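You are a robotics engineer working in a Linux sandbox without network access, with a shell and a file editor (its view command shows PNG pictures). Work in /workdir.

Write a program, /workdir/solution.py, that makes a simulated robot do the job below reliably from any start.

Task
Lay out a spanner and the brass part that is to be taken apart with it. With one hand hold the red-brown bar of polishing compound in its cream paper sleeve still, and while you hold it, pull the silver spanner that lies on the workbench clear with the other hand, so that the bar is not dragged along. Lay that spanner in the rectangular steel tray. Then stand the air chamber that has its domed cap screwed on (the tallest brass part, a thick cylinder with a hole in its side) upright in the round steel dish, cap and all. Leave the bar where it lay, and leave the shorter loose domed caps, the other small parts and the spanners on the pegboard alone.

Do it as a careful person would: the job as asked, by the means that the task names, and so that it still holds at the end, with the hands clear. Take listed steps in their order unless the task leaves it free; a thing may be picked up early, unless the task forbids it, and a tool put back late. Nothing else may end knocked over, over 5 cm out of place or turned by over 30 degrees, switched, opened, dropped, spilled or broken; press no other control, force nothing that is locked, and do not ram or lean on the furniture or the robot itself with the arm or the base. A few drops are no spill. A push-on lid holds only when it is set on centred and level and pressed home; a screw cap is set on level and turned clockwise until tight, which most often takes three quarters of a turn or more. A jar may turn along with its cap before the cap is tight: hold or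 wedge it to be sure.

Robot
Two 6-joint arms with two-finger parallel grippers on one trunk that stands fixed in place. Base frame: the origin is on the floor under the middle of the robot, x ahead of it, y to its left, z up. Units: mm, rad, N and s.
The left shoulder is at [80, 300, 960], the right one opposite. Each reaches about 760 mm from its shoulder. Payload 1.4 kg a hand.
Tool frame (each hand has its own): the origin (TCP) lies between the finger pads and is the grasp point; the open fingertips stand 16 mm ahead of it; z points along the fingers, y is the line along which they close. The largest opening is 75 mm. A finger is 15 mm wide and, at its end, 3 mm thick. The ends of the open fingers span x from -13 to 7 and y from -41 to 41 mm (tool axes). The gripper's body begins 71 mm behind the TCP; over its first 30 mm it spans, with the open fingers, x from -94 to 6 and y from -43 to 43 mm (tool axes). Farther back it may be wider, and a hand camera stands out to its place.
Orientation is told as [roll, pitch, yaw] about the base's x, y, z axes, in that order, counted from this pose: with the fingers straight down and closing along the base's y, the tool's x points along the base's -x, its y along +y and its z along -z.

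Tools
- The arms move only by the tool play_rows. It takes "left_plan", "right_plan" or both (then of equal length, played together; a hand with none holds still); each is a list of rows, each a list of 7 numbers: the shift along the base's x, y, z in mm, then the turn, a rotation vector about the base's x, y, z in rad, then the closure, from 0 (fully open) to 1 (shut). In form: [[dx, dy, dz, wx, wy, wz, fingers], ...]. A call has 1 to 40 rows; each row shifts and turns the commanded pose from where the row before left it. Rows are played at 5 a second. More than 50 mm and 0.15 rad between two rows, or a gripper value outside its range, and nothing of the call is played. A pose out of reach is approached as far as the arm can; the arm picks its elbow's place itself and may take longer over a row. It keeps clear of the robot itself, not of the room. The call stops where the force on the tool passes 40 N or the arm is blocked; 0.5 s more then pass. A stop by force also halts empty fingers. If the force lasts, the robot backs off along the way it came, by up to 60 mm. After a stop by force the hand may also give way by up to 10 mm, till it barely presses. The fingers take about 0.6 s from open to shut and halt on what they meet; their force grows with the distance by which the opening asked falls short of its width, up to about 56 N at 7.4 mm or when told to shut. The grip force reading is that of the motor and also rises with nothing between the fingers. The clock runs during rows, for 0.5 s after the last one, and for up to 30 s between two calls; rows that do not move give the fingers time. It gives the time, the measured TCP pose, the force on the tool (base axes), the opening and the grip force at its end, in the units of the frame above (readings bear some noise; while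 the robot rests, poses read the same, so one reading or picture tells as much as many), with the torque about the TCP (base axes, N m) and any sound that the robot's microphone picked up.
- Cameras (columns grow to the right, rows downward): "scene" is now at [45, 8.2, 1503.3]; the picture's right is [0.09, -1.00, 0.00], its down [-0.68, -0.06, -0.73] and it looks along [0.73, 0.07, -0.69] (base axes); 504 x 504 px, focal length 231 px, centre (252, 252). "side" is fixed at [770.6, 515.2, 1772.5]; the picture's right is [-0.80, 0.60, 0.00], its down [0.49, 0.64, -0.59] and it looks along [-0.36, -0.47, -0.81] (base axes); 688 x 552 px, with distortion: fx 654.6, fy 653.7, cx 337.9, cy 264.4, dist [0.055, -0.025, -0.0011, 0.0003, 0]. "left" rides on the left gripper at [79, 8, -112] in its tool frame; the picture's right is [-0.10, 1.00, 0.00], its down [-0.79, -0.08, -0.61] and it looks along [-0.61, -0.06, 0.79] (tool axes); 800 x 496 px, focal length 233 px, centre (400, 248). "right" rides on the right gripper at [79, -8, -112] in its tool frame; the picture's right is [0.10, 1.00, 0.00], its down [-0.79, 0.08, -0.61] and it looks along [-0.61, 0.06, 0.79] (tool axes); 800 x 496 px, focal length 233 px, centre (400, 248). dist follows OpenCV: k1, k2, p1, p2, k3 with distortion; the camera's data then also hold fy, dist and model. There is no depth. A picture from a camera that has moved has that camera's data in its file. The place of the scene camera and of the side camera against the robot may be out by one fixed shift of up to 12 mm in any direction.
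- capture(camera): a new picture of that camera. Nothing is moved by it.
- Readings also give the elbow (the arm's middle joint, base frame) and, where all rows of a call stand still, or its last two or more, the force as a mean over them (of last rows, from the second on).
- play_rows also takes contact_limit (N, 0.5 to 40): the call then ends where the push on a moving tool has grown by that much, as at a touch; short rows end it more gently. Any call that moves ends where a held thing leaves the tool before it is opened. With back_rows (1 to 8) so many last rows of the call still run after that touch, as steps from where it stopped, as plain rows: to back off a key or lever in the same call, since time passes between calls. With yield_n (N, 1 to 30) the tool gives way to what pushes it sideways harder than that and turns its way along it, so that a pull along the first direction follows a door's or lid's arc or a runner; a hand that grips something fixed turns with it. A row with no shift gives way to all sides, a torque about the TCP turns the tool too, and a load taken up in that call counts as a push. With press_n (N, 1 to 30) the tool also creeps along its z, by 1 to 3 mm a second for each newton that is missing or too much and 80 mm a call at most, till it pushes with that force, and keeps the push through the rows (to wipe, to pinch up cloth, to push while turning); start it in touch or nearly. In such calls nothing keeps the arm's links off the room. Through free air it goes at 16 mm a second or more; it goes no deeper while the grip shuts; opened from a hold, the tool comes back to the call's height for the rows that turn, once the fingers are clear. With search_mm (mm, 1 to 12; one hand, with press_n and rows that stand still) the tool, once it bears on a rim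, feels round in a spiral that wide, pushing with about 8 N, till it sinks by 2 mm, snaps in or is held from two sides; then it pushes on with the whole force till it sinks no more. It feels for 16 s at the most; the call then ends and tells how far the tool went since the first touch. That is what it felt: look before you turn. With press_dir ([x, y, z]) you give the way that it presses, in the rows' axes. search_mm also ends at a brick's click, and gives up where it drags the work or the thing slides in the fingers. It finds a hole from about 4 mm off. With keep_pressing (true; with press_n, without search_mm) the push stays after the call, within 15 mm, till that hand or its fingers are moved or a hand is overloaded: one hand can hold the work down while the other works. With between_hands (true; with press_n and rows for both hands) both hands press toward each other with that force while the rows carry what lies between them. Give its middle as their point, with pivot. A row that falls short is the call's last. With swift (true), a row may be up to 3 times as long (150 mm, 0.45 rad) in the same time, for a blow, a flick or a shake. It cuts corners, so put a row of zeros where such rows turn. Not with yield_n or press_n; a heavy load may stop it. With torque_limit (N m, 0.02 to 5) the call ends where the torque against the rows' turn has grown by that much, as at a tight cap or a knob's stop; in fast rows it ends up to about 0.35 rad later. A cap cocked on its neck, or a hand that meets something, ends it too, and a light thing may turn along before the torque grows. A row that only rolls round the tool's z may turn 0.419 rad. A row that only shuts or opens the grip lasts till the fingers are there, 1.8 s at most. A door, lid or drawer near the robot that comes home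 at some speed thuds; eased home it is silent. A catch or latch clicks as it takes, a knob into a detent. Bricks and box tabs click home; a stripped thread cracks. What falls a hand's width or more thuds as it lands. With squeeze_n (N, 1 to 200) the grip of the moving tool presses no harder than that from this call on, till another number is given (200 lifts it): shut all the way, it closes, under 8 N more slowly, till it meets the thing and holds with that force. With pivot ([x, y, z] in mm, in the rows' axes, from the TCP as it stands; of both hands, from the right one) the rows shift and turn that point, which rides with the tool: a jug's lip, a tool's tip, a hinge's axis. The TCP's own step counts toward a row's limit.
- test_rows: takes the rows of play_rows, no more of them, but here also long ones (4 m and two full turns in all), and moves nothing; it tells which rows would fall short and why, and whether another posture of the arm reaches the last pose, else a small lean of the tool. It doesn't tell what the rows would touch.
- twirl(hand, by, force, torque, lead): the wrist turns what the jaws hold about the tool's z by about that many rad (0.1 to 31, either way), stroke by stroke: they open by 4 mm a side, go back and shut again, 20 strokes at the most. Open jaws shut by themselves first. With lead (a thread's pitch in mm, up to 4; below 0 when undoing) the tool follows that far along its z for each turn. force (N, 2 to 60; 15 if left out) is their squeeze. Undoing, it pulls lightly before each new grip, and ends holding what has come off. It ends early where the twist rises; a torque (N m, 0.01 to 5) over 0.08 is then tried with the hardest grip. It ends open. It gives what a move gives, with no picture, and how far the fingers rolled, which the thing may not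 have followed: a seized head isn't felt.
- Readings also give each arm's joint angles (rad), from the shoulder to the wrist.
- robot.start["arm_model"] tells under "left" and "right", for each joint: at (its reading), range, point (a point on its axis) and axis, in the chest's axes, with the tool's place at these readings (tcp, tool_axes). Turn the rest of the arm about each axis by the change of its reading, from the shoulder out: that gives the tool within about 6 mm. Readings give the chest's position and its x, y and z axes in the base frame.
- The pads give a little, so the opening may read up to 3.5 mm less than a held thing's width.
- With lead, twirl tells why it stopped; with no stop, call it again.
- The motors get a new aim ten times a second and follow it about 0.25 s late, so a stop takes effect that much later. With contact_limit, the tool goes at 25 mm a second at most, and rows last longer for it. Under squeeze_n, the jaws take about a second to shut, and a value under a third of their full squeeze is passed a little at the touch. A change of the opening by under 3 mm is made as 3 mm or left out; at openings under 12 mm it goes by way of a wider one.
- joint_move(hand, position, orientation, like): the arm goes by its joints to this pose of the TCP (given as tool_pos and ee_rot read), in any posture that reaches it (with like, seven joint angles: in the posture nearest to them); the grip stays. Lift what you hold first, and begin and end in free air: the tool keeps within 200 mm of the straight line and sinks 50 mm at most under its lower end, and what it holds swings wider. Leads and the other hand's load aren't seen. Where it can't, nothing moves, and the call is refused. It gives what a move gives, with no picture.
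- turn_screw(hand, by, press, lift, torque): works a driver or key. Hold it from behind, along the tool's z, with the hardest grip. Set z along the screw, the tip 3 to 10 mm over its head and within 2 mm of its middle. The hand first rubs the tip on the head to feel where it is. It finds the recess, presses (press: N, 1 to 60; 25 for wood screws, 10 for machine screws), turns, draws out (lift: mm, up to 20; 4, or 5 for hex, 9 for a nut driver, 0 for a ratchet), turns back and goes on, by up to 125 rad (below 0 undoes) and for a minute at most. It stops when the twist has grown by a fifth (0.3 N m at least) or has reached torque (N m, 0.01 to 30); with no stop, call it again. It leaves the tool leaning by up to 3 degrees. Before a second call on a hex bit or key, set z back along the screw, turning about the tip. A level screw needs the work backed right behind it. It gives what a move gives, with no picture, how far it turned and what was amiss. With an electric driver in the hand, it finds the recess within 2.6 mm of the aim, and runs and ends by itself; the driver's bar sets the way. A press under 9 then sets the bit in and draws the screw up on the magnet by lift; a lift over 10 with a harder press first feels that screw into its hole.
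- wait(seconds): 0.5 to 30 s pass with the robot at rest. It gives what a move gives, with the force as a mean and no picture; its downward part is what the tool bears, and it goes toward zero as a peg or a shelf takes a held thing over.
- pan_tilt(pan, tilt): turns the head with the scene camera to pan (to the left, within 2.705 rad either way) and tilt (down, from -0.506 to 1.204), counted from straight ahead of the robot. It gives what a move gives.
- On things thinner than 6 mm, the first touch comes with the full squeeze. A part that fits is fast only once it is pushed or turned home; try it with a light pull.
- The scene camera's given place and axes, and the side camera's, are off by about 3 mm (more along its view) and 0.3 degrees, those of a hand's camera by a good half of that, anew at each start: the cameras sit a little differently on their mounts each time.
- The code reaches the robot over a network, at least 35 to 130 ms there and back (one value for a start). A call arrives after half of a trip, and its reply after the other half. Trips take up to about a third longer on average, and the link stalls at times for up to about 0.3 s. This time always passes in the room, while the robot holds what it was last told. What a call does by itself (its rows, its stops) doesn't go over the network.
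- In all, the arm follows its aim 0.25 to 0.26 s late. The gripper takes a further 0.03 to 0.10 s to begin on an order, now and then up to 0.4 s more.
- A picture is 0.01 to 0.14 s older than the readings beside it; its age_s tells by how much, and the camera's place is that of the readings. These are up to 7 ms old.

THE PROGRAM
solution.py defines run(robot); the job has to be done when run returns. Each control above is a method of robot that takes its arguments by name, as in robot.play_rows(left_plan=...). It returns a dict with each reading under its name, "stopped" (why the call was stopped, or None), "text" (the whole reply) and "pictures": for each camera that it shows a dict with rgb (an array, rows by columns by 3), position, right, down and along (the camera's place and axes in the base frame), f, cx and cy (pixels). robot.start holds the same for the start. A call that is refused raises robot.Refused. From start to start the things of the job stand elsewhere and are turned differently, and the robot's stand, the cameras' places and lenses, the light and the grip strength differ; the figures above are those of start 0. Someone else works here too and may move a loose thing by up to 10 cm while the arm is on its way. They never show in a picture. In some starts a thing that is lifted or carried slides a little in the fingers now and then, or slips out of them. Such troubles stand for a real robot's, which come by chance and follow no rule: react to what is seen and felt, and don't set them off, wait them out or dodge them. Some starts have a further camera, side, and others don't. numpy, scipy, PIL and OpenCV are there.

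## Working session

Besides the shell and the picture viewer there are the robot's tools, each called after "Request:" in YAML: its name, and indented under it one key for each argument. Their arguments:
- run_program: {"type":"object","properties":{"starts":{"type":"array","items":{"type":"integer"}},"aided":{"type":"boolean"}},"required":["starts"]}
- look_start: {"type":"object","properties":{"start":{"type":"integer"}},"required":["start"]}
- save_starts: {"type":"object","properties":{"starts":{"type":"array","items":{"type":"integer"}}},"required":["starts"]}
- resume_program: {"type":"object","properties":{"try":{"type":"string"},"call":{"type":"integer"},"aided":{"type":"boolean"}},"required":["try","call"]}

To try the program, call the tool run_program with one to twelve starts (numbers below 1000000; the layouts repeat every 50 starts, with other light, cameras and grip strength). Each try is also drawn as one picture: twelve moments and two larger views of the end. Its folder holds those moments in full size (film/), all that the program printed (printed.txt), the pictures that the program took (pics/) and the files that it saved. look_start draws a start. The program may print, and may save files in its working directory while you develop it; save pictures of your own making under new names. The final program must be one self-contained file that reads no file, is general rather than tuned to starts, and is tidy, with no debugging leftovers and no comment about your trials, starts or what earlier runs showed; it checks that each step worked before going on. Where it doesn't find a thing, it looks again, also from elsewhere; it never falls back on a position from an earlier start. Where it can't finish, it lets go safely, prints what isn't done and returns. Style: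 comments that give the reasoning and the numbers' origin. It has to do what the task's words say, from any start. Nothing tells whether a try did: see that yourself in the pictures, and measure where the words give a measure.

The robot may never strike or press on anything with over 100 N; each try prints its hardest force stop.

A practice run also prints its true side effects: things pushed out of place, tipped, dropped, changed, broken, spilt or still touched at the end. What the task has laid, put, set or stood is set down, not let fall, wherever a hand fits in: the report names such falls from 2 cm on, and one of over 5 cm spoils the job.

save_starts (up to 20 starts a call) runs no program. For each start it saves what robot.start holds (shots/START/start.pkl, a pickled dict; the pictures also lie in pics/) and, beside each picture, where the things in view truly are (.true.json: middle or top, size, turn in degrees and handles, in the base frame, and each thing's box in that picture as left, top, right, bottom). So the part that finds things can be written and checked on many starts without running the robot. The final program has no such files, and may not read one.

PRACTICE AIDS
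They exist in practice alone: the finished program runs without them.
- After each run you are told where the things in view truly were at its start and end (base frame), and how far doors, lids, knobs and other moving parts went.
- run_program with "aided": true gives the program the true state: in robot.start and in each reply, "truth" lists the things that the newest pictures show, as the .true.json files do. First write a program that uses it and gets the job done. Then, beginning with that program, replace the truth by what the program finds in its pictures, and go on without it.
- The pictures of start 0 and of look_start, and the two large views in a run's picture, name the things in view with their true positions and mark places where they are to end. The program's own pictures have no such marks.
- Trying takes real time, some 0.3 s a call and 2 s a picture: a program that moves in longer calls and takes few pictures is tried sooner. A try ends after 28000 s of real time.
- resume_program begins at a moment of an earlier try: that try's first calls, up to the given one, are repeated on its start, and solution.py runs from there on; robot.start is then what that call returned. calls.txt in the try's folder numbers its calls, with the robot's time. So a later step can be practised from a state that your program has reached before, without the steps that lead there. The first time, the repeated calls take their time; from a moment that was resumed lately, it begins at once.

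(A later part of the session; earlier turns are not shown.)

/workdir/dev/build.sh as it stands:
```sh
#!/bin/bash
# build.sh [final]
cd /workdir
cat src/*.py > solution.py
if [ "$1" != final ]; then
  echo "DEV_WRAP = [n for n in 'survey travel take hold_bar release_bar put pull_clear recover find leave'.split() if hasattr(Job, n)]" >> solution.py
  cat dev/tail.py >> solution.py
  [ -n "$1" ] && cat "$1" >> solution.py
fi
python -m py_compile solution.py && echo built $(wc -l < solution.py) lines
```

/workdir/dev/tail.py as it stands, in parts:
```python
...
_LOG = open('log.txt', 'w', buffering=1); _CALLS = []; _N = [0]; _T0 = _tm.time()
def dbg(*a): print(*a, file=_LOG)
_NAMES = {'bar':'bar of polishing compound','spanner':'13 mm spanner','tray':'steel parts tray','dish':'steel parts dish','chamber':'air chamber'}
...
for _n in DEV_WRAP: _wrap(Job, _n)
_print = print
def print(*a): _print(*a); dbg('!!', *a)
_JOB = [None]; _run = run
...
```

```bash
cd /workdir; cat src/f_job.py
```

```text
# ---------------------------------------------------------------- the job

# From the lookouts, each of these scores lies between a thing's own and that of look-alikes.
SURE = {"bar": 0.3, "spanner": 0.27, "tray": 0.3, "dish": 0.27, "chamber": 0.13}
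FAINT = 0.22        # close up, a thing's edges fit by 0.35 or more, and those of others by chance
TRIES = 12


def lies_at(name, T, rest):
    """Whether a thing at T is down on what bears it at the pose rest, and stands as it should.
    Heights are known to about 5 mm, while a rim would keep it up by 18 at least."""
    rise = apply(T, SHAPES[name].solid) - apply(rest, SHAPES[name].solid)
    return (rise[:, 2].max() < 10 and dot(T[2, :3], rest[2, :3]) > np.cos(0.2)
            and np.hypot(*(place(T) - place(rest))[:2]) < 30)


class Job:
    def __init__(self, robot):
        self.robot = robot
        self.arms = [Arm(robot, hand) for hand in HANDS]
        self.room = Room(self.arms)
        self.things = self.room.things
        self.bench = None
        self.holder = None          # the arm that is holding the bar
        self.pulled = False         # whether the spanner has been pulled clear
        self.touched = set()        # what the fingers have been at, and may have upset
        self.placed = set()         # what has been set down in its home, not let fall into it

    # ------------------------------------------------------------ seeing

    def capture(self, camera):
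        return View(self.robot.capture(camera=camera)["pictures"][camera])

    def hide_arms(self, view, own=None):
        for arm in self.arms:
            parts = [carried(arm.tcp, part) for part in hand_parts(arm.opening)]
            parts = parts[:3] if arm is own else parts + arm.posture(arm.joints(arm.tcp))[1]
            for spheres in parts:
                view.hide((spheres[:, None, :3] + spheres[:, None, 3:] * CORNERS).reshape(-1, 3))

    def head_view(self):
        view = self.capture("scene")
        self.hide_arms(view)
        self.bench.learn_ground(view)
        return view

    def hand_view(self, arm):
        """A picture by the hand's camera, which also shows where the hand and its load are."""
        view = self.capture(arm.hand)
        mount = np.linalg.inv(arm.read) @ view.camera
        view.camera = arm.tcp @ mount
        self.hide_arms(view, arm)
        if arm.load:
            self.measure_seat(arm, view)
            view.hide(self.room.solid(arm.load))
        # A right match correlates by 0.45 to 0.9. Without one, the last correction stands.
        for guess in (np.zeros(6), None) if arm.spin.any() else (None,):
            fix, match = self.bench.register(view, place(arm.tcp), guess)
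            if match > 0.4:
                arm.is_truly_at(moved(arm.tcp, fix[:3], fix[3:]))
            view.camera = arm.tcp @ mount
            if match > 0.4:
                break
        self.bench.learn_ground(view)
        return view

    @staticmethod
    def measure_seat(arm, view):
        """Between the pads a thing can slide along its length and swing about the closing line.
        A few mm in the other directions allow for the play of the camera's mount."""
        shape, pinch = SHAPES[arm.load], GRIPS[arm.load].pinch
        along = axes(arm.first_seat) @ shape.lengthwise
        directions = np.array([along, EY, np.cross(along, EY)])
        last_along = axes(arm.seat) @ shape.lengthwise
        last_swing = np.arctan2(np.cross(along, last_along)[1], dot(along, last_along))
        best = np.zeros(4)
        for slack, counts in ((1.5, (18, 1, 0, 28)), (0.8, (3, 1, 2, 3)), (0.3, (3, 1, 2, 3))):
            grid = np.transpose(combinations(*[np.arange(-n, n + 1) for n in counts]))
            tries = best + grid * slack * (1.3, 1.3, 1.3, 0.02)
            seats = (pose(pinch, about(EY, tries[:, 3])) @ pose(tries[:, :3] @ directions - pinch)
                     @ arm.first_seat)
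            scores = likeness(shape, [view], arm.tcp @ seats, slack)
            # A swing toward the camera barely shows, so it is believed only on good evidence.
            doubt = (abs(tries[:, :3]) @ (0.002, 0, 0.01)
                     + np.minimum(abs(tries[:, 3] - last_swing) / 2, 0.1))
            choice = np.argmax(scores - doubt)
            best = tries[choice]
        if scores[choice] > FAINT:
            arm.seat = seats[choice]

    def look(self, arm, name):
        """Find the named thing anew from close by. It is a setback if it isn't where it was."""
        view, shape, before = self.hand_view(arm), SHAPES[name], self.things[name]
        # Nearer things cover it, unless it is in them.
        for other, T in self.things.items():
            nearer = apart(T, view.camera)[0] < apart(before, view.camera)[0]
            if nearer and apart(T, before)[0] > 70 and other != arm.load:
                view.hide(self.room.solid(other))
        if sample(view.free, view.project(apply(before, shape.points))).mean() < 0.4:
            return
        # Close up, steel mirrors the dark gripper, so the edges alone decide. Someone may have
        # moved the thing by 100 mm.
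        found = polish(shape, [view], before)
        rival = max(search(shape, [view], before, (120, 120)), key=lambda s: s.edges)
        if rival.edges > 1.2 * found.edges:
            found = rival
        if found.edges < FAINT:
            raise Setback(f"the {name} isn't where it was")
        self.things[name] = found.pose
        shift, spin = apart(before, found.pose)
        if shift > 20 or spin > 0.2:
            raise Setback(f"the {name} has moved")

    def haunts(self, name):
        """Where and how the named thing may be, as a pose and a reach around it."""
        middle, whole_bench = pose((530, 0, BENCH)), (220, 600)
        yield middle, whole_bench
        if name in self.touched and name in HOMES:
            home = pose(place(self.things[HOMES[name]] @ RESTS[name][0]))
            yield home, (70, 70)
            if name == "chamber":
                yield middle @ TOPPLED, whole_bench
                yield home @ TOPPLED, (40, 40)
            else:
                yield moved(home, 10 * UP), (130, 130)

    def spot(self, name, views, thorough):
        """Whether the views show the named thing; its pose is then noted."""
        shape = SHAPES[name]
        found = [polish(shape, views, self.things[name])] if name in self.things else []
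        # The pose that is already known has the benefit of the doubt.
        found = [s._replace(score=1.15 * s.score) for s in found]
        for first in range(len(views) if thorough else 1):
            for about_there, reach in self.haunts(name):
                found += search(shape, views[first:] + views[:first], about_there, reach)
            best = max(found, key=lambda s: s.score)
            if best.score > SURE[name] * (1.5 if first < len(views) - 1 and thorough else 1):
                self.things[name] = best.pose
                return True
        return False

    def find(self, wanted, views=()):
        """Find all things anew from the lookouts, and look from further in and further out while
        one of the wanted is missing. An arm that holds something stays where it is."""
        views = list(views)
        missing = [name for name in SHAPES if name not in self.placed.difference(wanted)
                   and not any(arm.load == name for arm in self.arms)
                   and not (self.holder and name == "bar")]
        for distance in (300, 140, 480):
            lookers = [arm for arm in self.arms if arm is not self.holder]
            for arm in lookers:
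                if not arm.load:
                    self.travel(arm, self.lookout(arm, distance))
            views = (views or [self.head_view()]) + [self.hand_view(arm) for arm in lookers]
            missing = [name for name in missing if not self.spot(name, views, name in wanted)]
            missing = [name for name in missing if name in wanted]
            if not missing:
                return views
        raise NoRoom(f"the {missing[0]} is nowhere to be seen")

    def survey(self):
        """Map the bench with the arms out of the way, and find all that is on it."""
        for arm in self.arms:
            # The hands may start as low as the bench top, just before its edge.
            arm.line_to(moved(arm.tcp, (1015 - place(arm.tcp)[2]) * UP), 40)
            aside = pose((190, 570 * arm.side, 1040), leaning(65 * arm.side, 12))
            arm.follow(arm.posture(np.linspace(*arm.joints(np.array([arm.tcp, aside])), 300))[0], 40)
        self.robot.pan_tilt(pan=0, tilt=0.45)
        view = self.capture("scene")
        self.bench = BenchMap(view)
        views = self.find(SHAPES, [view])
        self.room.clutter = cKDTree(self.bench.clutter(views, map(self.room.solid, SHAPES)))
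        self.room.front_edge = np.percentile(self.bench.cells[self.bench.bare][:, 0], 0.5)

    def is_home(self, name):
        return name in self.placed and lies_at(name, self.things[name], self.room.rests(name)[0])

    # ------------------------------------------------------------ moving

    @staticmethod
    def lookout(arm, distance=300):
        """High enough to be clear of everything; the camera then sees most of the bench."""
        return pose((430, distance * arm.side, 1100), leaning(0, 28))

    def travel(self, arm, goal):
        shift, spin = apart(arm.tcp, goal)
        if shift > 20 or spin > 0.1:
            arm.follow(self.room.path(arm, goal), 22 if arm.load else 32)

    # ------------------------------------------------------------ handling

    def take(self, arm, name, grip):
        grips = GRIPS[name]

        def target():
            return self.things[name] @ grips.poses[grip]

        self.room.tried.append(target())
        arm.set_fingers(grips.opening)
        self.travel(arm, backed_off(target(), grips.stand_off))
        self.look(arm, name)
        way = way_out(target())
        arm.align(target(), way, 6)
        self.touched.add(name)
        if arm.descend(target(), way, 24) > 34:
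            raise Setback(f"something is in the way to the {name}")
        self.look(arm, name)
        arm.align(target(), way, 3)
        # The flat spanner needs the fingertips right down on what it lies on.
        feel = name == "spanner" and SHAPES[name].underside(self.things[name]) < 8
        if arm.descend(target(), way, -12 if feel else 0) > 8:
            raise Setback(f"the fingers don't get down to the {name}")
        if (grips.poses[grip] != grips.held[grip]).any():
            # Another 7 N or so keep them there while they swivel it.
            arm.play(np.tile(np.r_[-6 * way, 0, 0, 0], (3, 1)))
        self.placed.discard(name)
        arm.set_fingers(0, grips.squeeze)
        if abs(arm.opening - grips.width) > 5.5:
            raise Setback(f"the fingers missed the {name}")
        if name in HOMES:
            # The fingers centre the thing between them, but not in their own plane.
            miss = place(np.linalg.inv(target()) @ arm.tcp) * (1, 0, 1)
            arm.load = name
            arm.seat = arm.first_seat = moved(np.linalg.inv(grips.held[grip]), -miss)

    @staticmethod
    def let_go(arm, name):
        grips = GRIPS[name]
        arm.load = None
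        arm.set_fingers(max(grips.opening, arm.opening))
        arm.withdraw(way_out(arm.tcp), grips.stand_off)

    def hold_bar(self):
        holder, grip = self.room.share_out()
        self.take(holder, "bar", grip)
        self.holder = holder

    def release_bar(self):
        if self.holder:
            holder, self.holder = self.holder, None
            self.let_go(holder, "bar")
            self.travel(holder, self.lookout(holder))

    def pull_clear(self, arm):
        """Draw the spanner away from the bar with the fingertips just off the bench."""
        self.holder.note(self.robot.wait(seconds=0.5))
        if self.holder.opening < EMPTY:
            self.let_go(arm, "spanner")
            raise NoRoom("the bar is no longer held")
        arm.withdraw(UP, 12)
        arm.line_to(self.room.pull_goal(arm), 12)

    def lift(self, arm):
        """Raise the load to the height at which it is carried, just over the rims."""
        arm.withdraw(UP, GRIPS[arm.load].lift - SHAPES[arm.load].underside(arm.tcp @ arm.seat))

    def fetch(self, name):
        """Take the thing up with the arm that suits best, which is returned."""
        bar_needed = name == "spanner" and not self.pulled
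        if bar_needed and not self.holder:
            self.hold_bar()
        # Even once the spanner is clear, the bar is kept hold of unless that hand does far better.
        costs = {arm: self.room.bringing(arm, name, arm is self.holder) + 3 * (arm is self.holder)
                 for arm in self.arms if not (bar_needed and arm is self.holder)}
        arm = min(costs, key=lambda a: costs[a].min())
        if np.isinf(costs[arm].min()):
            raise NoRoom(f"there is no grip that would bring the {name} to the {HOMES[name]}")
        if arm is self.holder:
            self.release_bar()
        self.take(arm, name, costs[arm].argmin())
        if bar_needed:
            self.pull_clear(arm)
        self.lift(arm)
        return arm

    def put(self, arm):
        """Set the load down in its home or, if this grip can't, where it can be taken anew."""
        name = arm.load
        grips, home, rests = GRIPS[name], HOMES[name], RESTS[name]
        self.pulled = True
        self.hand_view(arm)
        grip = np.linalg.inv(arm.seat)
        costs = self.room.strain(arm, name, self.things[home] @ rests @ grip)
        if np.isinf(costs.min()):
            home, (rests, onward) = None, self.room.waysides(name)
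            costs = (self.room.strain(arm, name, rests @ grip) + onward
                     + np.linalg.norm(place(rests) - place(arm.tcp), axis=1) / 100)
        if np.isinf(costs.min(initial=np.inf)):
            raise NoRoom(f"there is no room to set the {name} down")

        def rest():
            return self.things.get(home, pose()) @ rests[costs.argmin()]

        def target():
            return rest() @ np.linalg.inv(arm.seat)

        self.room.tried.append(target())
        self.travel(arm, moved(target(), (grips.lift + 5) * UP))
        for tolerance, until in ((4, grips.lift - 15), (1.5, -15)):
            if home:
                self.look(arm, home)
            else:
                self.hand_view(arm)
            arm.align(target(), UP, tolerance)
            left = arm.descend(target(), UP, until)
        self.hand_view(arm)
        if left < until + 2 or not lies_at(name, arm.tcp @ arm.seat, rest()):
            raise Setback(f"the {name} has not come to rest")
        # Taking the push off first keeps the opening fingers from dragging the tray.
        arm.play([np.r_[8 * UP, 0, 0, 0]])
        self.things[name] = moved(rest(), (place(arm.tcp @ arm.seat) - place(rest())) * (1, 1, 0))
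        if home:
            self.placed.add(name)
        self.let_go(arm, name)
        self.look(arm, name)
        self.travel(arm, self.lookout(arm))

    # ------------------------------------------------------------ the course of the job

    def recover(self, name, setback):
        """Get the hands clear of the bench, and take stock anew."""
        for arm in self.arms:
            if arm.load and arm.opening > EMPTY:
                self.lift(arm)
            elif arm is not self.holder:
                arm.load = None
                if place(arm.tcp)[2] < BENCH + 110:
                    self.let_go(arm, name)
        if isinstance(setback, NoRoom):
            self.release_bar()
        self.find([name, HOMES[name]] + ["bar"] * (not self.pulled))

    def bring_home(self, name):
        setback = None
        for _ in range(TRIES):
            try:
                if setback:
                    self.recover(name, setback)
                    setback = None
                if not self.is_home(name):
                    self.put(next((a for a in self.arms if a.load), None) or self.fetch(name))
                if self.is_home(name):
                    self.release_bar()
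                    return
            except Setback as trouble:
                print(f"Trying again: {trouble}.")
                setback = trouble
        raise GiveUp(setback or f"the {name} doesn't stay as it is put")

    def leave(self):
        """Let go of whatever is still held, once something bears it, and get the hands clear."""
        for arm in self.arms:
            with suppress(Setback):
                if arm.load:
                    arm.descend(moved(arm.tcp, -300 * UP), UP, 0)
            with suppress(Setback):
                if arm.load or place(arm.tcp)[2] < BENCH + 110:
                    self.let_go(arm, arm.load or "bar")
            with suppress(Setback):
                self.travel(arm, self.lookout(arm))


def run(robot):
    job = Job(robot)
    try:
        job.survey()
        job.bring_home("spanner")
        with suppress(Setback):
            job.find([])
        job.bring_home("chamber")
        print("Done: the spanner lies in the tray and the chamber stands in the dish.")
    except (Setback, GiveUp, robot.Refused) as reason:
        job.leave()
        undone = [f"the {name} is not in the {home}"
                  for name, home in HOMES.items() if not job.is_home(name)]
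        print(f"Not done, as {reason}: {' and '.join(undone)}.")
```

```bash
cd /workdir; python - <<'E'
s=open('dev/tail.py').read()
s=s.replace("def dbg(*a): print(*a, file=_LOG)","def dbg(*a): _LOG.write(' '.join(map(str, a))+'\\n')")
s=s.replace("_print = print\n","import builtins as _bi\n_print = _bi.print\n")
open('dev/tail.py','w').write(s)
E
dev/build.sh; cat dev/lg.sh; cat dev/vs.py; ls runs
```

```text
built 1563 lines
#!/bin/bash
# lg.sh RUNDIR : condensed log
grep -v '^   #' /workdir/runs/$1*/log.txt | cut -c1-${2:-190}
# vs.py run [numbers...] : tile views
import sys,glob,cv2,numpy as np
d=glob.glob('/workdir/runs/'+sys.argv[1]+'*')[0]
fs=[d+'/v%03d.png'%int(n) for n in sys.argv[2:]] or sorted(glob.glob(d+'/v*.png'))
ims=[cv2.imread(f) for f in fs]; n=2 if len(ims)<=6 else 3
if n==3: ims=[cv2.resize(i,None,fx=.66,fy=.66,interpolation=cv2.INTER_AREA) for i in ims]
n=min(n,len(ims))
while len(ims)%n: ims.append(ims[0]*0)
cv2.imwrite('/tmp/o.png',np.vstack([np.hstack(ims[i:i+n]) for i in range(0,len(ims),n)]))
003_start0
004_start0
005_start1
005_start13
005_start17
005_start2
005_start21
005_start4
005_start5
005_start8
006_start1
007_start1
008_start10
008_start13
008_start20
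008_start25
008_start3
008_start6
009_start10
010_start10
011_start0
011_start10
011_start12
011_start13
011_start17
011_start23
```

Request:
run_program:
  starts: [12]
  aided: true

```text
start 12: the program ran to its end; ended at 218 s after 141 calls; force stops 0; side effects: none; picture: runs/012_start12/film.png
truly, at the start (base frame, mm): bar of polishing compound middle [598.0, -90.0, 893.0], turned 72.0 degrees; 13 mm spanner middle [467.0, -22.0, 884.0], turned -96.0 degrees; parts tray top [611.0, -304.0, 884.0], turned 180.0 degrees; air chamber middle [600.0, 140.0, 901.0], turned -90.0 degrees; dish top [522.0, 295.0, 894.0], turned 31.0 degrees; steel parts dish middle [522.0, 295.0, 901.0], turned 31.0 degrees; steel parts tray middle [611.0, -304.0, 891.0], turned 180.0 degrees; domed cap middle [600.0, 140.0, 942.0], turned -90.0 degrees; threaded pipe nipple middle [688.0, 198.0, 886.0], turned -77.0 degrees; threaded pipe nipple middle [693.0, 186.0, 886.0], turned -77.0 degrees; threaded pipe nipple middle [699.0, 174.0, 886.0], turned -77.0 degrees; threaded pipe nipple middle [702.0, 160.0, 886.0], turned -81.0 degrees; vent button middle [720.0, -385.0, 912.0], slid to -0.0 (shut 0.0, open 4.0); threaded pipe nipple middle [703.0, 147.0, 886.0], turned -81.0 degrees; threaded pipe nipple middle [729.0, 214.0, 886.0], turned -73.0 degrees; threaded pipe nipple middle [709.0, 135.0, 886.0], turned -79.0 degrees
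truly, at the end (base frame, mm): bar of polishing compound middle [599.0, -89.0, 893.0], turned 72.0 degrees; 13 mm spanner middle [616.0, -301.0, 888.0], turned -150.0 degrees; parts tray top [613.0, -303.0, 884.0], turned 180.0 degrees; air chamber middle [518.0, 293.0, 915.0], turned -135.0 degrees; dish top [522.0, 295.0, 894.0], turned 31.0 degrees; domed cap middle [518.0, 293.0, 956.0], turned -135.0 degrees; steel parts dish middle [522.0, 295.0, 901.0], turned 31.0 degrees; steel parts tray middle [613.0, -303.0, 891.0], turned 180.0 degrees; clamp ram middle [740.0, -330.0, 1050.0], slid to 0.0 (shut 0.0, open 32.0); clamp lever middle [760.0, -308.0, 1090.0], turned to 0.0 degrees (shut 0.0, open 90.0); sealing pad middle [740.0, -330.0, 983.0], slid to -0.0 (shut 0.0, open 13.0); hand pump middle [730.0, -430.0, 1003.0], slid to -0.0 (shut 0.0, open 40.0); threaded pipe nipple middle [688.0, 198.0, 886.0], turned -77.0 degrees; threaded pipe nipple middle [693.0, 186.0, 886.0], turned -77.0 degrees; vent button middle [720.0, -385.0, 912.0], slid to -0.0 (shut 0.0, open 4.0); threaded pipe nipple middle [699.0, 174.0, 886.0], turned -77.0 degrees
truly, parts that move: vent button slides from 0 (shut) to 4 (open) mm: -0 at the start, -0 to -0 on the way, -0 at the end; sealing pad slides from 0 (shut) to 13 (open) mm: -0 at the start, -0 to -0 on the way, -0 at the end; clamp ram slides from 0 (shut) to 32 (open) mm: 0 at the start, 0 to 0 on the way, 0 at the end; hand pump slides from 0 (shut) to 40 (open) mm: -0 at the start, -0 to -0 on the way, -0 at the end; clamp lever turns from 0 (shut) to 90 (open) degrees: 0 at the start, 0 to 0 on the way, 0 at the end; gauge needle turns from 0 (shut) to 275 (open) degrees: -0 at the start, -0 to -0 on the way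, -0 at the end
Done: the spanner lies in the tray and the chamber stands in the dish.
```

```bash
cd /workdir; dev/lg.sh 012
```

```text
   0s survey 
   8s find {'bar': <<run_path>. [<<run_path>.View ob
   8s travel left [ 430.  300. 1100.]
  10s travel right [ 430. -300. 1100.]
  view #9 l m0.79 [-3.2 12.2  4.8] [-0.4 -1.7 -1.8]
  view #10 r m0.81 [-1.9  6.2  5.9] [ 1.5 -1.1 -1.9]
  found bar [599.1 -84.  880. ] y72 t0 edge 0.67 score 0.66 true [598. -90. 893.] y72 t0
  found spanner [467.8 -13.5 880. ] y-96 t0 edge 0.58 score 0.58 true [467. -22. 884.] y-96 t1
  found tray [ 611.  -296.9  880. ] y-1 t0 edge 0.60 score 0.60 true [ 611. -304.  891.] y180 t0
  found dish [525.2 306.4 880. ] y0 t0 edge 0.57 score 0.51 true [522. 295. 901.] y31 t0
  found chamber [602.6 148.4 880. ] y0 t0 edge 0.45 score 0.35 true [600. 140. 901.] y-90 t0
  21s hold_bar 
  23s take right bar 228
  grip u-24 z25 yaw-0 tilt-6 pitch40
  29s travel right [ 574.4 -135.1  965.6]
  view #13 r m0.65 [-1.7  4.7  3.6] [ 0.9  0.1 -2.1]
  look bar [599.3 -83.2 880. ] y72 t0 edge 0.68 col 1.00 free 1.00 true [598. -90. 893.] y72 t0
  descended to +24.8 (until 24), off line 1.7
  view #17 r m0.62 [-2.2  5.2  3.3] [ 0.8  0.1 -2.2]
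  look bar [599.3 -82.4 880. ] y71 t0 edge 0.59 col 0.94 free 1.00 true [598. -90. 893.] y72 t0
  descended to -3.3 (until 0), off line 1.1
  gripped 37.8
  45s take left spanner 1849
  grip u0 z17 yaw-0 tilt0 pitch40
  49s travel left [470.7  15.1 948.4]
  view #25 l m0.62 [ 0.4 10.9  4.5] [ 0.3 -2.  -1.4]
  look spanner [465.  -13.7 880. ] y-96 t0 edge 0.54 col 0.84 free 1.00 true [467. -22. 884.] y-96 t1
  descended to +22.5 (until 24), off line 3.4
  view #31 l m0.49 [ 1.  10.   2.5] [ 0.3 -2.2 -1.4]
  look spanner [465.7 -13.5 880. ] y-96 t0 edge 0.54 col 0.74 free 1.00 true [467. -22. 884.] y-96 t1
  descended to -0.0 (until -12), off line 0.5
  gripped 12.6
  75s pull_clear left
  89s put left
  view #46 l m0.29 [ 1.  10.   2.5] [ 0.3 -2.2 -1.4] load spanner [440.9 -70.5 924.3] y-96 t2 sc 0.32 slip [-2.9 -2.3  2.4] -0 true [443. -77. 927.] y-96 t1
  92s travel left [442.3 -77.4 946.4]
  view #48 l m0.33 [ 1.  10.   2.5] [ 0.3 -2.2 -1.4] load spanner [439.5 -89.4 931.6] y-90 t0 sc 0.34 slip [-3.  -2.3  3. ] -0 true [440. -96. 934.] y-90 t2
  descended to +24.2 (until 30), off line 0.1
  view #51 l m0.37 [ 1.  10.   2.5] [ 0.3 -2.2 -1.4] load spanner [440.  -89.  904.5] y-90 t0 sc 0.37 slip [-2.5 -2.3  2.1] -1 true [441. -96. 906.] y-90 t2
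  descended to +1.1 (until -15), off line 4.5
  view #57 l m0.24 [ 1.  10.   2.5] [ 0.3 -2.2 -1.4] load spanner [443.2 -90.3 881.2] y-90 t1 sc 0.39 slip [ 0.  -2.6 -0. ] -1 true [445. -99. 884.] y-90 t1
  view #62 l m0.46 [ 2.1 12.6  0.4] [-0.3 -2.2 -2.6]
  look spanner [445.6 -84.5 880. ] y-91 t0 edge 0.51 col 0.67 free 1.00 true [444. -99. 884.] y-90 t1
 128s travel left [ 430.  300. 1100.]
 136s release_bar 
 143s travel right [ 430. -300. 1100.]
 145s take right spanner 2092
  grip u0 z17 yaw180 tilt0 pitch32
 146s travel right [ 445.1 -108.6  950.1]
  view #70 r m0.57 [ 2.   7.7 -0.6] [ 0.6 -0.3 -1.7]
  look spanner [448.6 -93.6 880. ] y-90 t0 edge 0.57 col 0.89 free 1.00 true [444. -99. 884.] y-90 t1
  descended to +23.0 (until 24), off line 1.4
  view #74 r m0.52 [ 5.1  5.8 -0.4] [ 0.8 -0.2 -1.1]
  look spanner [451.  -93.2 880. ] y-89 t0 edge 0.55 col 0.84 free 1.00 true [444. -99. 884.] y-90 t1
  descended to -1.7 (until -12), off line 0.8
  gripped 12.6
 168s put right
  view #84 r m0.53 [0.  6.7 0.7] [ 0.4 -0.  -1.4] load spanner [448.4 -90.4 919.7] y-89 t1 sc 0.55 slip [-0.2 -1.6  2.1] 0 true [445. -96. 923.] y-89 t1
 170s travel right [ 602.2 -300.1  951. ]
  view #86 r m0.62 [-1.8  6.6  4.9] [ 1.4 -0.2 -1.7] load spanner [ 610.2 -294.4  951.1] y-151 t1 sc 0.46 slip [-1.  -1.9  2.3] 0 true [ 610. -299.  952.] y-150 t2
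  look tray [ 611.  -298.7  880. ] y-1 t0 edge 0.69 col 1.00 free 0.75 true [ 611. -304.  891.] y180 t0
  descended to +24.8 (until 30), off line 1.6
  view #90 r m0.58 [-2.1  6.3  3.9] [ 1.3 -0.1 -2. ] load spanner [ 605.7 -301.1  909.5] y-151 t2 sc 0.43 slip [ 1.1 -0.9 -1.2] 1 true [ 610. -305.  908.] y-150 t1
  look tray [ 610.9 -298.3  880. ] y-1 t0 edge 0.68 col 0.93 free 0.78 true [ 611. -304.  891.] y180 t0
  descended to +4.8 (until -15), off line 1.9
  view #97 r m0.48 [-2.1  6.6  4.3] [ 1.4 -0.2 -2.1] load spanner [ 616.6 -296.9  887.1] y-151 t0 sc 0.52 slip [-0.6 -1.9  2.6] 2 true [ 617. -301.  889.] y-150 t1
  view #102 r m0.63 [-2.4  6.1  4.1] [ 1.4 -0.2 -1.8]
  look spanner [ 617.9 -294.8  883.6] y-150 t0 edge 0.58 col 0.96 free 1.00 true [ 616. -301.  888.] y-150 t1
 203s travel right [ 430. -300. 1100.]
 205s release_bar 
 205s find []
 205s travel left [ 430.  300. 1100.]
 205s travel right [ 430. -300. 1100.]
  view #105 l m0.80 [-2.9 10.2  4.9] [-0.4 -1.6 -2. ]
  view #106 r m0.80 [-2.   5.9  5.6] [ 1.5 -1.1 -1.9]
  found bar [600.2 -83.6 880. ] y72 t0 edge 0.69 score 0.69 true [599. -89. 893.] y72 t0
  found tray [ 612.3 -297.6  880. ] y0 t0 edge 0.60 score 0.58 true [ 613. -303.  891.] y180 t0
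  found dish [525.9 305.3 880. ] y0 t0 edge 0.58 score 0.46 true [522. 295. 901.] y31 t0
  found chamber [602.4 148.6 880. ] y0 t0 edge 0.45 score 0.35 true [600. 140. 901.] y-90 t0
 210s take left chamber 13
  grip u7 z27 yaw-0 tilt0 pitch40
 213s travel left [568.6 148.6 992. ]
  view #109 l m0.78 [-2.4 10.3  3.4] [-0.1 -0.9 -1.8]
  look chamber [602.7 148.6 880. ] y0 t0 edge 0.49 col 0.73 free 1.00 true [600. 140. 901.] y-90 t0
  descended to +23.5 (until 24), off line 0.4
  view #114 l m0.67 [-2.4  8.5  2.6] [-0. -1. -2.]
  look chamber [602.2 148.4 880. ] y0 t0 edge 0.49 col 0.39 free 1.00 true [600. 140. 901.] y-90 t0
  descended to +0.2 (until 0), off line 1.8
  gripped 30.0
 234s put left
  view #122 l m0.76 [-2.5  9.4  1.8] [-0.1 -0.8 -2. ] load chamber [601.9 148.2 931.8] y-13 t1 sc 0.45 slip [-0.7 -2.  -0.4] 0 true [600. 140. 952.] y-90 t1
 236s travel left [524.4 309.6 978.6]
  view #124 l m0.58 [ 0.5 13.1  3.7] [ 0.  -2.4 -1.5] load chamber [536.2 309.6 963.4] y122 t3 sc 0.32 slip [-0.8 -2.  -0.7] -0 true [534. 302. 983.] y-134 t3
  look dish [523.8 304.8 880. ] y0 t0 edge 0.49 col 0.80 free 0.92 true [522. 295. 901.] y31 t0
  descended to +41.3 (until 40), off line 0.9
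  view #129 l m0.55 [ 0.6 14.   3.9] [-0.  -2.4 -1.3] load chamber [523.6 305.3 935.2] y-71 t1 sc 0.34 slip [-0.2 -2.  -0.8] 1 true [522. 296. 956.] y-135 t1
  look dish [522.  304.5 880. ] y0 t0 edge 0.53 col 0.86 free 0.84 true [522. 295. 901.] y31 t0
  descended to +0.7 (until -15), off line 0.4
  view #136 l m0.52 [-6.2 10.2  4.5] [ 0.7 -2.4 -1.3] load chamber [515.3 301.5 894.9] y-104 t1 sc 0.27 slip [ 0.3 -1.3 -0.8] 2 true [520. 294. 916.] y-135 t2
  view #140 l m0.58 [ 0.1 12.2  3.6] [-0.  -2.5 -1.4]
  look chamber [519.7 301.9 894. ] y0 t0 edge 0.51 col 0.40 free 1.00 true [518. 293. 915.] y-135 t0
 273s travel left [ 430.  300. 1100.]
 274s release_bar 
!! Done: the spanner lies in the tray and the chamber stands in the dish.
done 275s
```

View /workdir/runs/012_start12/film.png

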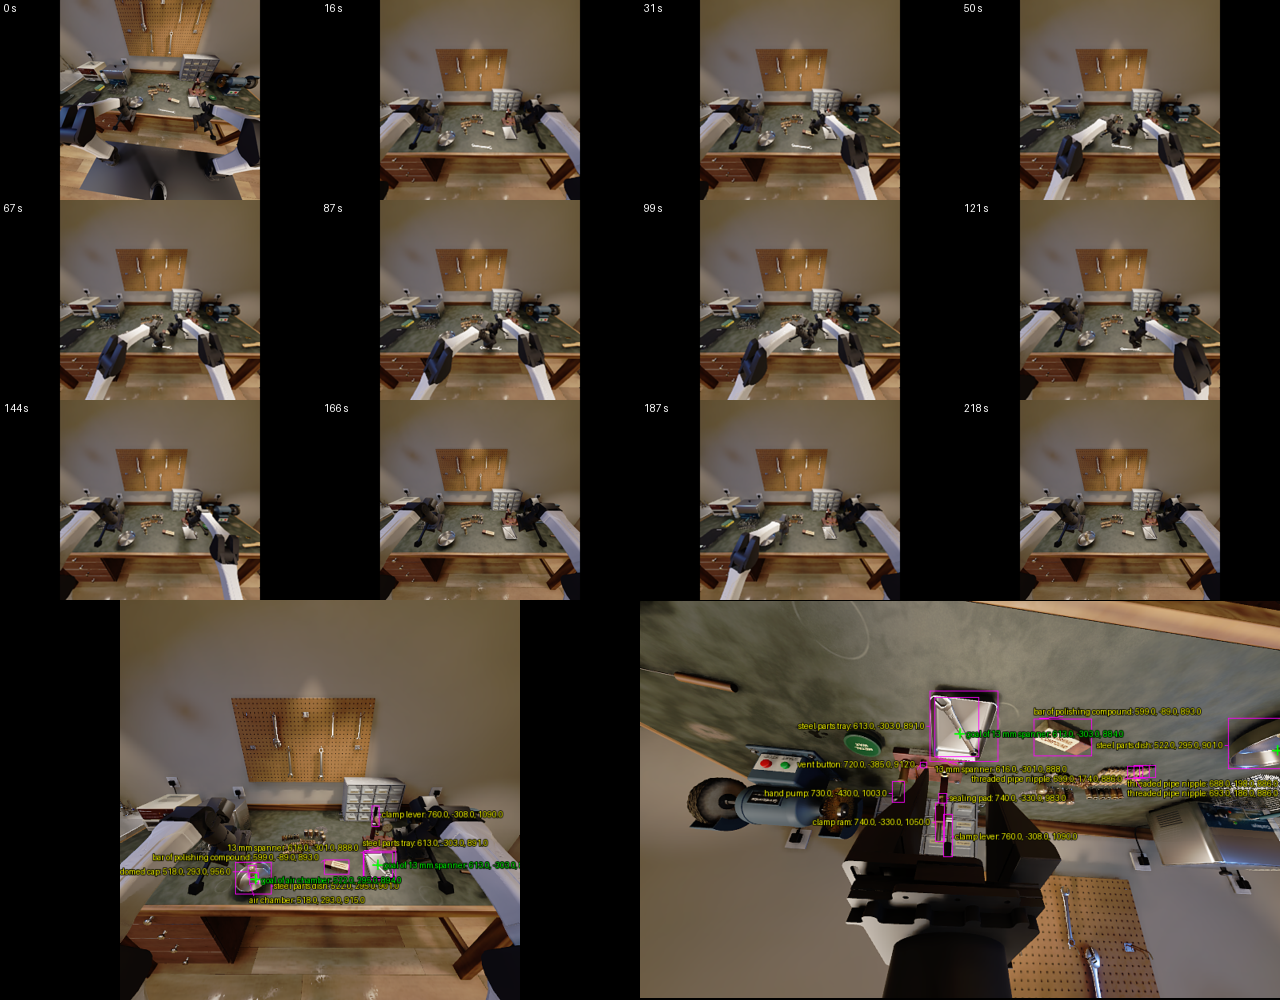

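Request:
run_program:
  starts: [0,10,13,17,23]
  aided: true

```text
start 0: the program ran to its end; ended at 158 s after 108 calls; force stops 0; side effects: none; picture: runs/013_start0/film.png
truly, at the start (base frame, mm): bar of polishing compound middle [562.0, 51.0, 893.0], turned -15.0 degrees; 13 mm spanner middle [625.0, -85.0, 884.0], turned 137.0 degrees; parts tray top [620.0, -289.0, 884.0], turned -106.0 degrees; air chamber middle [600.0, 190.0, 901.0], turned -90.0 degrees; dish top [499.0, 359.0, 894.0], turned -149.0 degrees; steel parts dish middle [499.0, 359.0, 901.0], turned -149.0 degrees; steel parts tray middle [620.0, -289.0, 891.0], turned -106.0 degrees; domed cap middle [600.0, 190.0, 942.0], turned -90.0 degrees; threaded pipe nipple middle [688.0, 248.0, 886.0], turned -77.0 degrees; threaded pipe nipple middle [693.0, 236.0, 886.0], turned -77.0 degrees; threaded pipe nipple middle [699.0, 224.0, 886.0], turned -77.0 degrees; threaded pipe nipple middle [702.0, 210.0, 886.0], turned -81.0 degrees; threaded pipe nipple middle [703.0, 197.0, 886.0], turned -81.0 degrees; tin of wax middle [680.0, -470.0, 891.0], turned -90.0 degrees; lid of the wax tin middle [680.0, -470.0, 900.0], turned -90.0 degrees; threaded pipe nipple middle [709.0, 185.0, 886.0], turned -79.0 degrees
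truly, at the end (base frame, mm): bar of polishing compound middle [563.0, 50.0, 893.0], turned -14.0 degrees; 13 mm spanner middle [619.0, -290.0, 888.0], turned -135.0 degrees; parts tray top [619.0, -289.0, 884.0], turned -106.0 degrees; air chamber middle [503.0, 360.0, 915.0], turned -166.0 degrees; dish top [499.0, 359.0, 894.0], turned -149.0 degrees; domed cap middle [503.0, 360.0, 956.0], turned -166.0 degrees; steel parts dish middle [499.0, 359.0, 901.0], turned -149.0 degrees; steel parts tray middle [619.0, -289.0, 891.0], turned -106.0 degrees; clamp ram middle [740.0, -280.0, 1050.0], slid to 0.0 (shut 0.0, open 32.0); hand pump middle [730.0, -380.0, 1003.0], slid to -0.0 (shut 0.0, open 40.0); clamp lever middle [760.0, -258.0, 1090.0], turned to 0.0 degrees (shut 0.0, open 90.0); threaded pipe nipple middle [688.0, 248.0, 886.0], turned -77.0 degrees; sealing pad middle [740.0, -280.0, 983.0], slid to -0.0 (shut 0.0, open 13.0); threaded pipe nipple middle [693.0, 236.0, 886.0], turned -77.0 degrees; threaded pipe nipple middle [699.0, 224.0, 886.0], turned -77.0 degrees; vent button middle [720.0, -335.0, 912.0], slid to -0.0 (shut 0.0, open 4.0)
truly, parts that move: vent button slides from 0 (shut) to 4 (open) mm: -0 at the start, -0 to -0 on the way, -0 at the end; sealing pad slides from 0 (shut) to 13 (open) mm: -0 at the start, -0 to -0 on the way, -0 at the end; hand pump slides from 0 (shut) to 40 (open) mm: -0 at the start, -0 to -0 on the way, -0 at the end; clamp ram slides from 0 (shut) to 32 (open) mm: 0 at the start, 0 to 0 on the way, 0 at the end; clamp lever turns from 0 (shut) to 90 (open) degrees: 0 at the start, 0 to 0 on the way, 0 at the end; gauge needle turns from 0 (shut) to 275 (open) degrees: -0 at the start, -0 to -0 on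 the way, -0 at the end
Done: the spanner lies in the tray and the chamber stands in the dish.

start 10: the program ran to its end; ended at 189 s after 125 calls; force stops 0; side effects: none; picture: runs/013_start10/film.png
truly, at the start (base frame, mm): bar of polishing compound middle [407.0, 21.0, 893.0], turned 44.0 degrees; 13 mm spanner middle [599.0, -7.0, 884.0], turned -94.0 degrees; parts tray top [540.0, -236.0, 884.0], turned 36.0 degrees; air chamber middle [550.0, 190.0, 901.0], turned -90.0 degrees; dish top [436.0, 231.0, 894.0], turned -177.0 degrees; steel parts dish middle [436.0, 231.0, 901.0], turned -177.0 degrees; steel parts tray middle [540.0, -236.0, 891.0], turned 36.0 degrees; domed cap middle [550.0, 190.0, 942.0], turned -90.0 degrees; threaded pipe nipple middle [638.0, 248.0, 886.0], turned -77.0 degrees; threaded pipe nipple middle [643.0, 236.0, 886.0], turned -77.0 degrees; threaded pipe nipple middle [649.0, 224.0, 886.0], turned -77.0 degrees; threaded pipe nipple middle [652.0, 210.0, 886.0], turned -81.0 degrees; threaded pipe nipple middle [653.0, 197.0, 886.0], turned -81.0 degrees; threaded pipe nipple middle [659.0, 185.0, 886.0], turned -79.0 degrees; threaded pipe nipple middle [660.0, 172.0, 886.0], turned -80.0 degrees; tin of wax middle [630.0, -470.0, 891.0], turned -90.0 degrees
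truly, at the end (base frame, mm): bar of polishing compound middle [408.0, 21.0, 893.0], turned 46.0 degrees; 13 mm spanner middle [546.0, -234.0, 888.0], turned -176.0 degrees; parts tray top [543.0, -234.0, 884.0], turned 34.0 degrees; air chamber middle [434.0, 232.0, 915.0], turned -15.0 degrees; dish top [436.0, 231.0, 894.0], turned -177.0 degrees; domed cap middle [434.0, 232.0, 956.0], turned -15.0 degrees; steel parts dish middle [436.0, 231.0, 901.0], turned -177.0 degrees; steel parts tray middle [543.0, -234.0, 891.0], turned 34.0 degrees; clamp ram middle [690.0, -280.0, 1050.0], slid to 0.0 (shut 0.0, open 32.0); hand pump middle [680.0, -380.0, 1003.0], slid to -0.0 (shut 0.0, open 40.0); clamp lever middle [710.0, -258.0, 1090.0], turned to 0.0 degrees (shut 0.0, open 90.0); sealing pad middle [690.0, -280.0, 983.0], slid to -0.0 (shut 0.0, open 13.0); threaded pipe nipple middle [638.0, 248.0, 886.0], turned -77.0 degrees; threaded pipe nipple middle [643.0, 236.0, 886.0], turned -77.0 degrees; vent button middle [670.0, -335.0, 912.0], slid to -0.0 (shut 0.0, open 4.0); threaded pipe nipple middle [649.0, 224.0, 886.0], turned -77.0 degrees
truly, parts that move: vent button slides from 0 (shut) to 4 (open) mm: -0 at the start, -0 to -0 on the way, -0 at the end; parts scale tare button slides from 0 (shut) to 2 (open) mm: -0 at the start, -0 to -0 on the way, -0 at the end; sealing pad slides from 0 (shut) to 13 (open) mm: -0 at the start, -0 to -0 on the way, -0 at the end; hand pump slides from 0 (shut) to 40 (open) mm: -0 at the start, -0 to -0 on the way, -0 at the end; clamp ram slides from 0 (shut) to 32 (open) mm: 0 at the start, 0 to 0 on the way, 0 at the end; clamp lever turns from 0 (shut) to 90 (open) degrees: 0 at the start, 0 to 0 on the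 way, 0 at the end; gauge needle turns from 0 (shut) to 275 (open) degrees: -0 at the start, -0 to -0 on the way, -0 at the end
Trying again: the spanner has not come to rest.
Done: the spanner lies in the tray and the chamber stands in the dish.

start 13: the program ran to its end; ended at 231 s after 154 calls; force stops 0; side effects: none; picture: runs/013_start13/film.png
truly, at the start (base frame, mm): bar of polishing compound middle [537.0, 67.0, 893.0], turned 4.0 degrees; 13 mm spanner middle [611.0, -91.0, 884.0], turned 28.0 degrees; parts tray top [607.0, -264.0, 884.0], turned 123.0 degrees; air chamber middle [650.0, 190.0, 901.0], turned -90.0 degrees; dish top [524.0, 279.0, 894.0], turned 95.0 degrees; steel parts tray middle [607.0, -264.0, 891.0], turned 123.0 degrees; steel parts dish middle [524.0, 279.0, 901.0], turned 95.0 degrees; domed cap middle [650.0, 190.0, 942.0], turned -90.0 degrees; tin of wax middle [730.0, -470.0, 891.0], turned -90.0 degrees; lid of the wax tin middle [730.0, -470.0, 900.0], turned -90.0 degrees; vent button middle [770.0, -335.0, 912.0], slid to -0.0 (shut 0.0, open 4.0); sealing pad middle [790.0, -280.0, 983.0], slid to -0.0 (shut 0.0, open 13.0); hand pump middle [780.0, -380.0, 1003.0], slid to -0.0 (shut 0.0, open 40.0); clamp ram middle [790.0, -280.0, 1050.0], slid to 0.0 (shut 0.0, open 32.0); threaded pipe nipple middle [738.0, 248.0, 886.0], turned -77.0 degrees; threaded pipe nipple middle [743.0, 236.0, 886.0], turned -77.0 degrees
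truly, at the end (base frame, mm): bar of polishing compound middle [537.0, 67.0, 893.0], turned 5.0 degrees; 13 mm spanner middle [606.0, -263.0, 888.0], turned -27.0 degrees; parts tray top [608.0, -264.0, 884.0], turned 123.0 degrees; air chamber middle [519.0, 304.0, 915.0], turned -120.0 degrees; dish top [524.0, 279.0, 894.0], turned 95.0 degrees; domed cap middle [519.0, 304.0, 956.0], turned -120.0 degrees; steel parts dish middle [524.0, 279.0, 901.0], turned 95.0 degrees; steel parts tray middle [608.0, -264.0, 891.0], turned 123.0 degrees; clamp ram middle [790.0, -280.0, 1050.0], slid to 0.0 (shut 0.0, open 32.0); hand pump middle [780.0, -380.0, 1003.0], slid to -0.0 (shut 0.0, open 40.0); clamp lever middle [810.0, -258.0, 1090.0], turned to 0.0 degrees (shut 0.0, open 90.0); sealing pad middle [790.0, -280.0, 983.0], slid to -0.0 (shut 0.0, open 13.0); threaded pipe nipple middle [738.0, 248.0, 886.0], turned -77.0 degrees; vent button middle [770.0, -335.0, 912.0], slid to -0.0 (shut 0.0, open 4.0); threaded pipe nipple middle [743.0, 236.0, 886.0], turned -77.0 degrees; threaded pipe nipple middle [749.0, 224.0, 886.0], turned -77.0 degrees
truly, parts that move: vent button slides from 0 (shut) to 4 (open) mm: -0 at the start, -0 to -0 on the way, -0 at the end; sealing pad slides from 0 (shut) to 13 (open) mm: -0 at the start, -0 to -0 on the way, -0 at the end; hand pump slides from 0 (shut) to 40 (open) mm: -0 at the start, -0 to -0 on the way, -0 at the end; clamp ram slides from 0 (shut) to 32 (open) mm: 0 at the start, 0 to 0 on the way, 0 at the end; parts scale tare button slides from 0 (shut) to 2 (open) mm: -0 at the start, -0 to -0 on the way, -0 at the end; clamp lever turns from 0 (shut) to 90 (open) degrees: 0 at the start, 0 to 0 on the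 way, 0 at the end
Trying again: the spanner has slipped out.
Trying again: the chamber has not come to rest.
Done: the spanner lies in the tray and the chamber stands in the dish.

start 17: the program ran to its end; ended at 213 s after 137 calls; force stops 0; side effects: none; picture: runs/013_start17/film.png
truly, at the start (base frame, mm): bar of polishing compound middle [597.0, -46.0, 893.0], turned -140.0 degrees; 13 mm spanner middle [401.0, -12.0, 884.0], turned 120.0 degrees; parts tray top [596.0, -205.0, 884.0], turned -155.0 degrees; air chamber middle [550.0, 140.0, 901.0], turned -90.0 degrees; dish top [417.0, 291.0, 894.0], turned -1.0 degrees; steel parts dish middle [417.0, 291.0, 901.0], turned -1.0 degrees; steel parts tray middle [596.0, -205.0, 891.0], turned -155.0 degrees; vent button middle [670.0, -385.0, 912.0], slid to -0.0 (shut 0.0, open 4.0); tin of wax middle [630.0, -520.0, 891.0], turned -90.0 degrees; lid of the wax tin middle [630.0, -520.0, 900.0], turned -90.0 degrees; parts scale tare button middle [404.0, 795.0, 899.0], slid to -0.0 (shut 0.0, open 2.0); sealing pad middle [690.0, -330.0, 983.0], slid to -0.0 (shut 0.0, open 13.0); hand pump middle [680.0, -430.0, 1003.0], slid to -0.0 (shut 0.0, open 40.0); clamp ram middle [690.0, -330.0, 1050.0], slid to 0.0 (shut 0.0, open 32.0)
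truly, at the end (base frame, mm): bar of polishing compound middle [596.0, -45.0, 893.0], turned -140.0 degrees; 13 mm spanner middle [598.0, -204.0, 888.0], turned -4.0 degrees; parts tray top [596.0, -205.0, 884.0], turned -155.0 degrees; air chamber middle [418.0, 289.0, 915.0], turned -135.0 degrees; dish top [417.0, 291.0, 894.0], turned -1.0 degrees; domed cap middle [418.0, 289.0, 956.0], turned -135.0 degrees; steel parts dish middle [417.0, 291.0, 901.0], turned -1.0 degrees; clamp ram middle [690.0, -330.0, 1050.0], slid to 0.0 (shut 0.0, open 32.0); clamp lever middle [710.0, -308.0, 1090.0], turned to 0.0 degrees (shut 0.0, open 90.0); sealing pad middle [690.0, -330.0, 983.0], slid to -0.0 (shut 0.0, open 13.0); steel parts tray middle [596.0, -205.0, 891.0], turned -155.0 degrees; hand pump middle [680.0, -430.0, 1003.0], slid to -0.0 (shut 0.0, open 40.0); threaded pipe nipple middle [638.0, 198.0, 886.0], turned -77.0 degrees; vent button middle [670.0, -385.0, 912.0], slid to -0.0 (shut 0.0, open 4.0); threaded pipe nipple middle [643.0, 186.0, 886.0], turned -77.0 degrees; threaded pipe nipple middle [649.0, 174.0, 886.0], turned -77.0 degrees
truly, parts that move: vent button slides from 0 (shut) to 4 (open) mm: -0 at the start, -0 to -0 on the way, -0 at the end; parts scale tare button slides from 0 (shut) to 2 (open) mm: -0 at the start, -0 to -0 on the way, -0 at the end; sealing pad slides from 0 (shut) to 13 (open) mm: -0 at the start, -0 to -0 on the way, -0 at the end; hand pump slides from 0 (shut) to 40 (open) mm: -0 at the start, -0 to -0 on the way, -0 at the end; clamp ram slides from 0 (shut) to 32 (open) mm: 0 at the start, 0 to 0 on the way, 0 at the end; clamp lever turns from 0 (shut) to 90 (open) degrees: 0 at the start, 0 to 0 on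 the way, 0 at the end
Done: the spanner lies in the tray and the chamber stands in the dish.

start 23: the program ran to its end; ended at 201 s after 136 calls; force stops 0; side effects: none; picture: runs/013_start23/film.png
truly, at the start (base frame, mm): bar of polishing compound middle [464.0, 34.0, 893.0], turned 62.0 degrees; 13 mm spanner middle [562.0, -127.0, 884.0], turned 121.0 degrees; parts tray top [543.0, -319.0, 884.0], turned -22.0 degrees; air chamber middle [600.0, 140.0, 901.0], turned -90.0 degrees; dish top [501.0, 303.0, 894.0], turned -8.0 degrees; steel parts dish middle [501.0, 303.0, 901.0], turned -8.0 degrees; steel parts tray middle [543.0, -319.0, 891.0], turned -22.0 degrees; domed cap middle [600.0, 140.0, 942.0], turned -90.0 degrees; threaded pipe nipple middle [688.0, 198.0, 886.0], turned -77.0 degrees; threaded pipe nipple middle [693.0, 186.0, 886.0], turned -77.0 degrees; threaded pipe nipple middle [699.0, 174.0, 886.0], turned -77.0 degrees; threaded pipe nipple middle [702.0, 160.0, 886.0], turned -81.0 degrees; vent button middle [720.0, -385.0, 912.0], slid to -0.0 (shut 0.0, open 4.0); threaded pipe nipple middle [703.0, 147.0, 886.0], turned -81.0 degrees; threaded pipe nipple middle [729.0, 214.0, 886.0], turned -73.0 degrees; tin of wax middle [680.0, -520.0, 891.0], turned -90.0 degrees
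truly, at the end (base frame, mm): bar of polishing compound middle [463.0, 33.0, 893.0], turned 62.0 degrees; 13 mm spanner middle [542.0, -319.0, 888.0], turned 129.0 degrees; parts tray top [543.0, -319.0, 884.0], turned -22.0 degrees; air chamber middle [500.0, 303.0, 915.0], turned -26.0 degrees; dish top [501.0, 303.0, 894.0], turned -8.0 degrees; domed cap middle [500.0, 303.0, 956.0], turned -26.0 degrees; steel parts dish middle [501.0, 303.0, 901.0], turned -8.0 degrees; steel parts tray middle [543.0, -319.0, 891.0], turned -22.0 degrees; clamp ram middle [740.0, -330.0, 1050.0], slid to 0.0 (shut 0.0, open 32.0); clamp lever middle [760.0, -308.0, 1090.0], turned to 0.0 degrees (shut 0.0, open 90.0); sealing pad middle [740.0, -330.0, 983.0], slid to -0.0 (shut 0.0, open 13.0); hand pump middle [730.0, -430.0, 1003.0], slid to -0.0 (shut 0.0, open 40.0); threaded pipe nipple middle [688.0, 198.0, 886.0], turned -77.0 degrees; vent button middle [720.0, -385.0, 912.0], slid to -0.0 (shut 0.0, open 4.0); threaded pipe nipple middle [693.0, 186.0, 886.0], turned -77.0 degrees; threaded pipe nipple middle [699.0, 174.0, 886.0], turned -77.0 degrees
truly, parts that move: vent button slides from 0 (shut) to 4 (open) mm: -0 at the start, -0 to -0 on the way, -0 at the end; parts scale tare button slides from 0 (shut) to 2 (open) mm: -0 at the start, -0 to -0 on the way, -0 at the end; sealing pad slides from 0 (shut) to 13 (open) mm: -0 at the start, -0 to -0 on the way, -0 at the end; clamp ram slides from 0 (shut) to 32 (open) mm: 0 at the start, 0 to 0 on the way, 0 at the end; hand pump slides from 0 (shut) to 40 (open) mm: -0 at the start, -0 to -0 on the way, -0 at the end; clamp lever turns from 0 (shut) to 90 (open) degrees: 0 at the start, 0 to 0 on the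 way, 0 at the end
Trying again: the spanner has slipped out.
Done: the spanner lies in the tray and the chamber stands in the dish.
```

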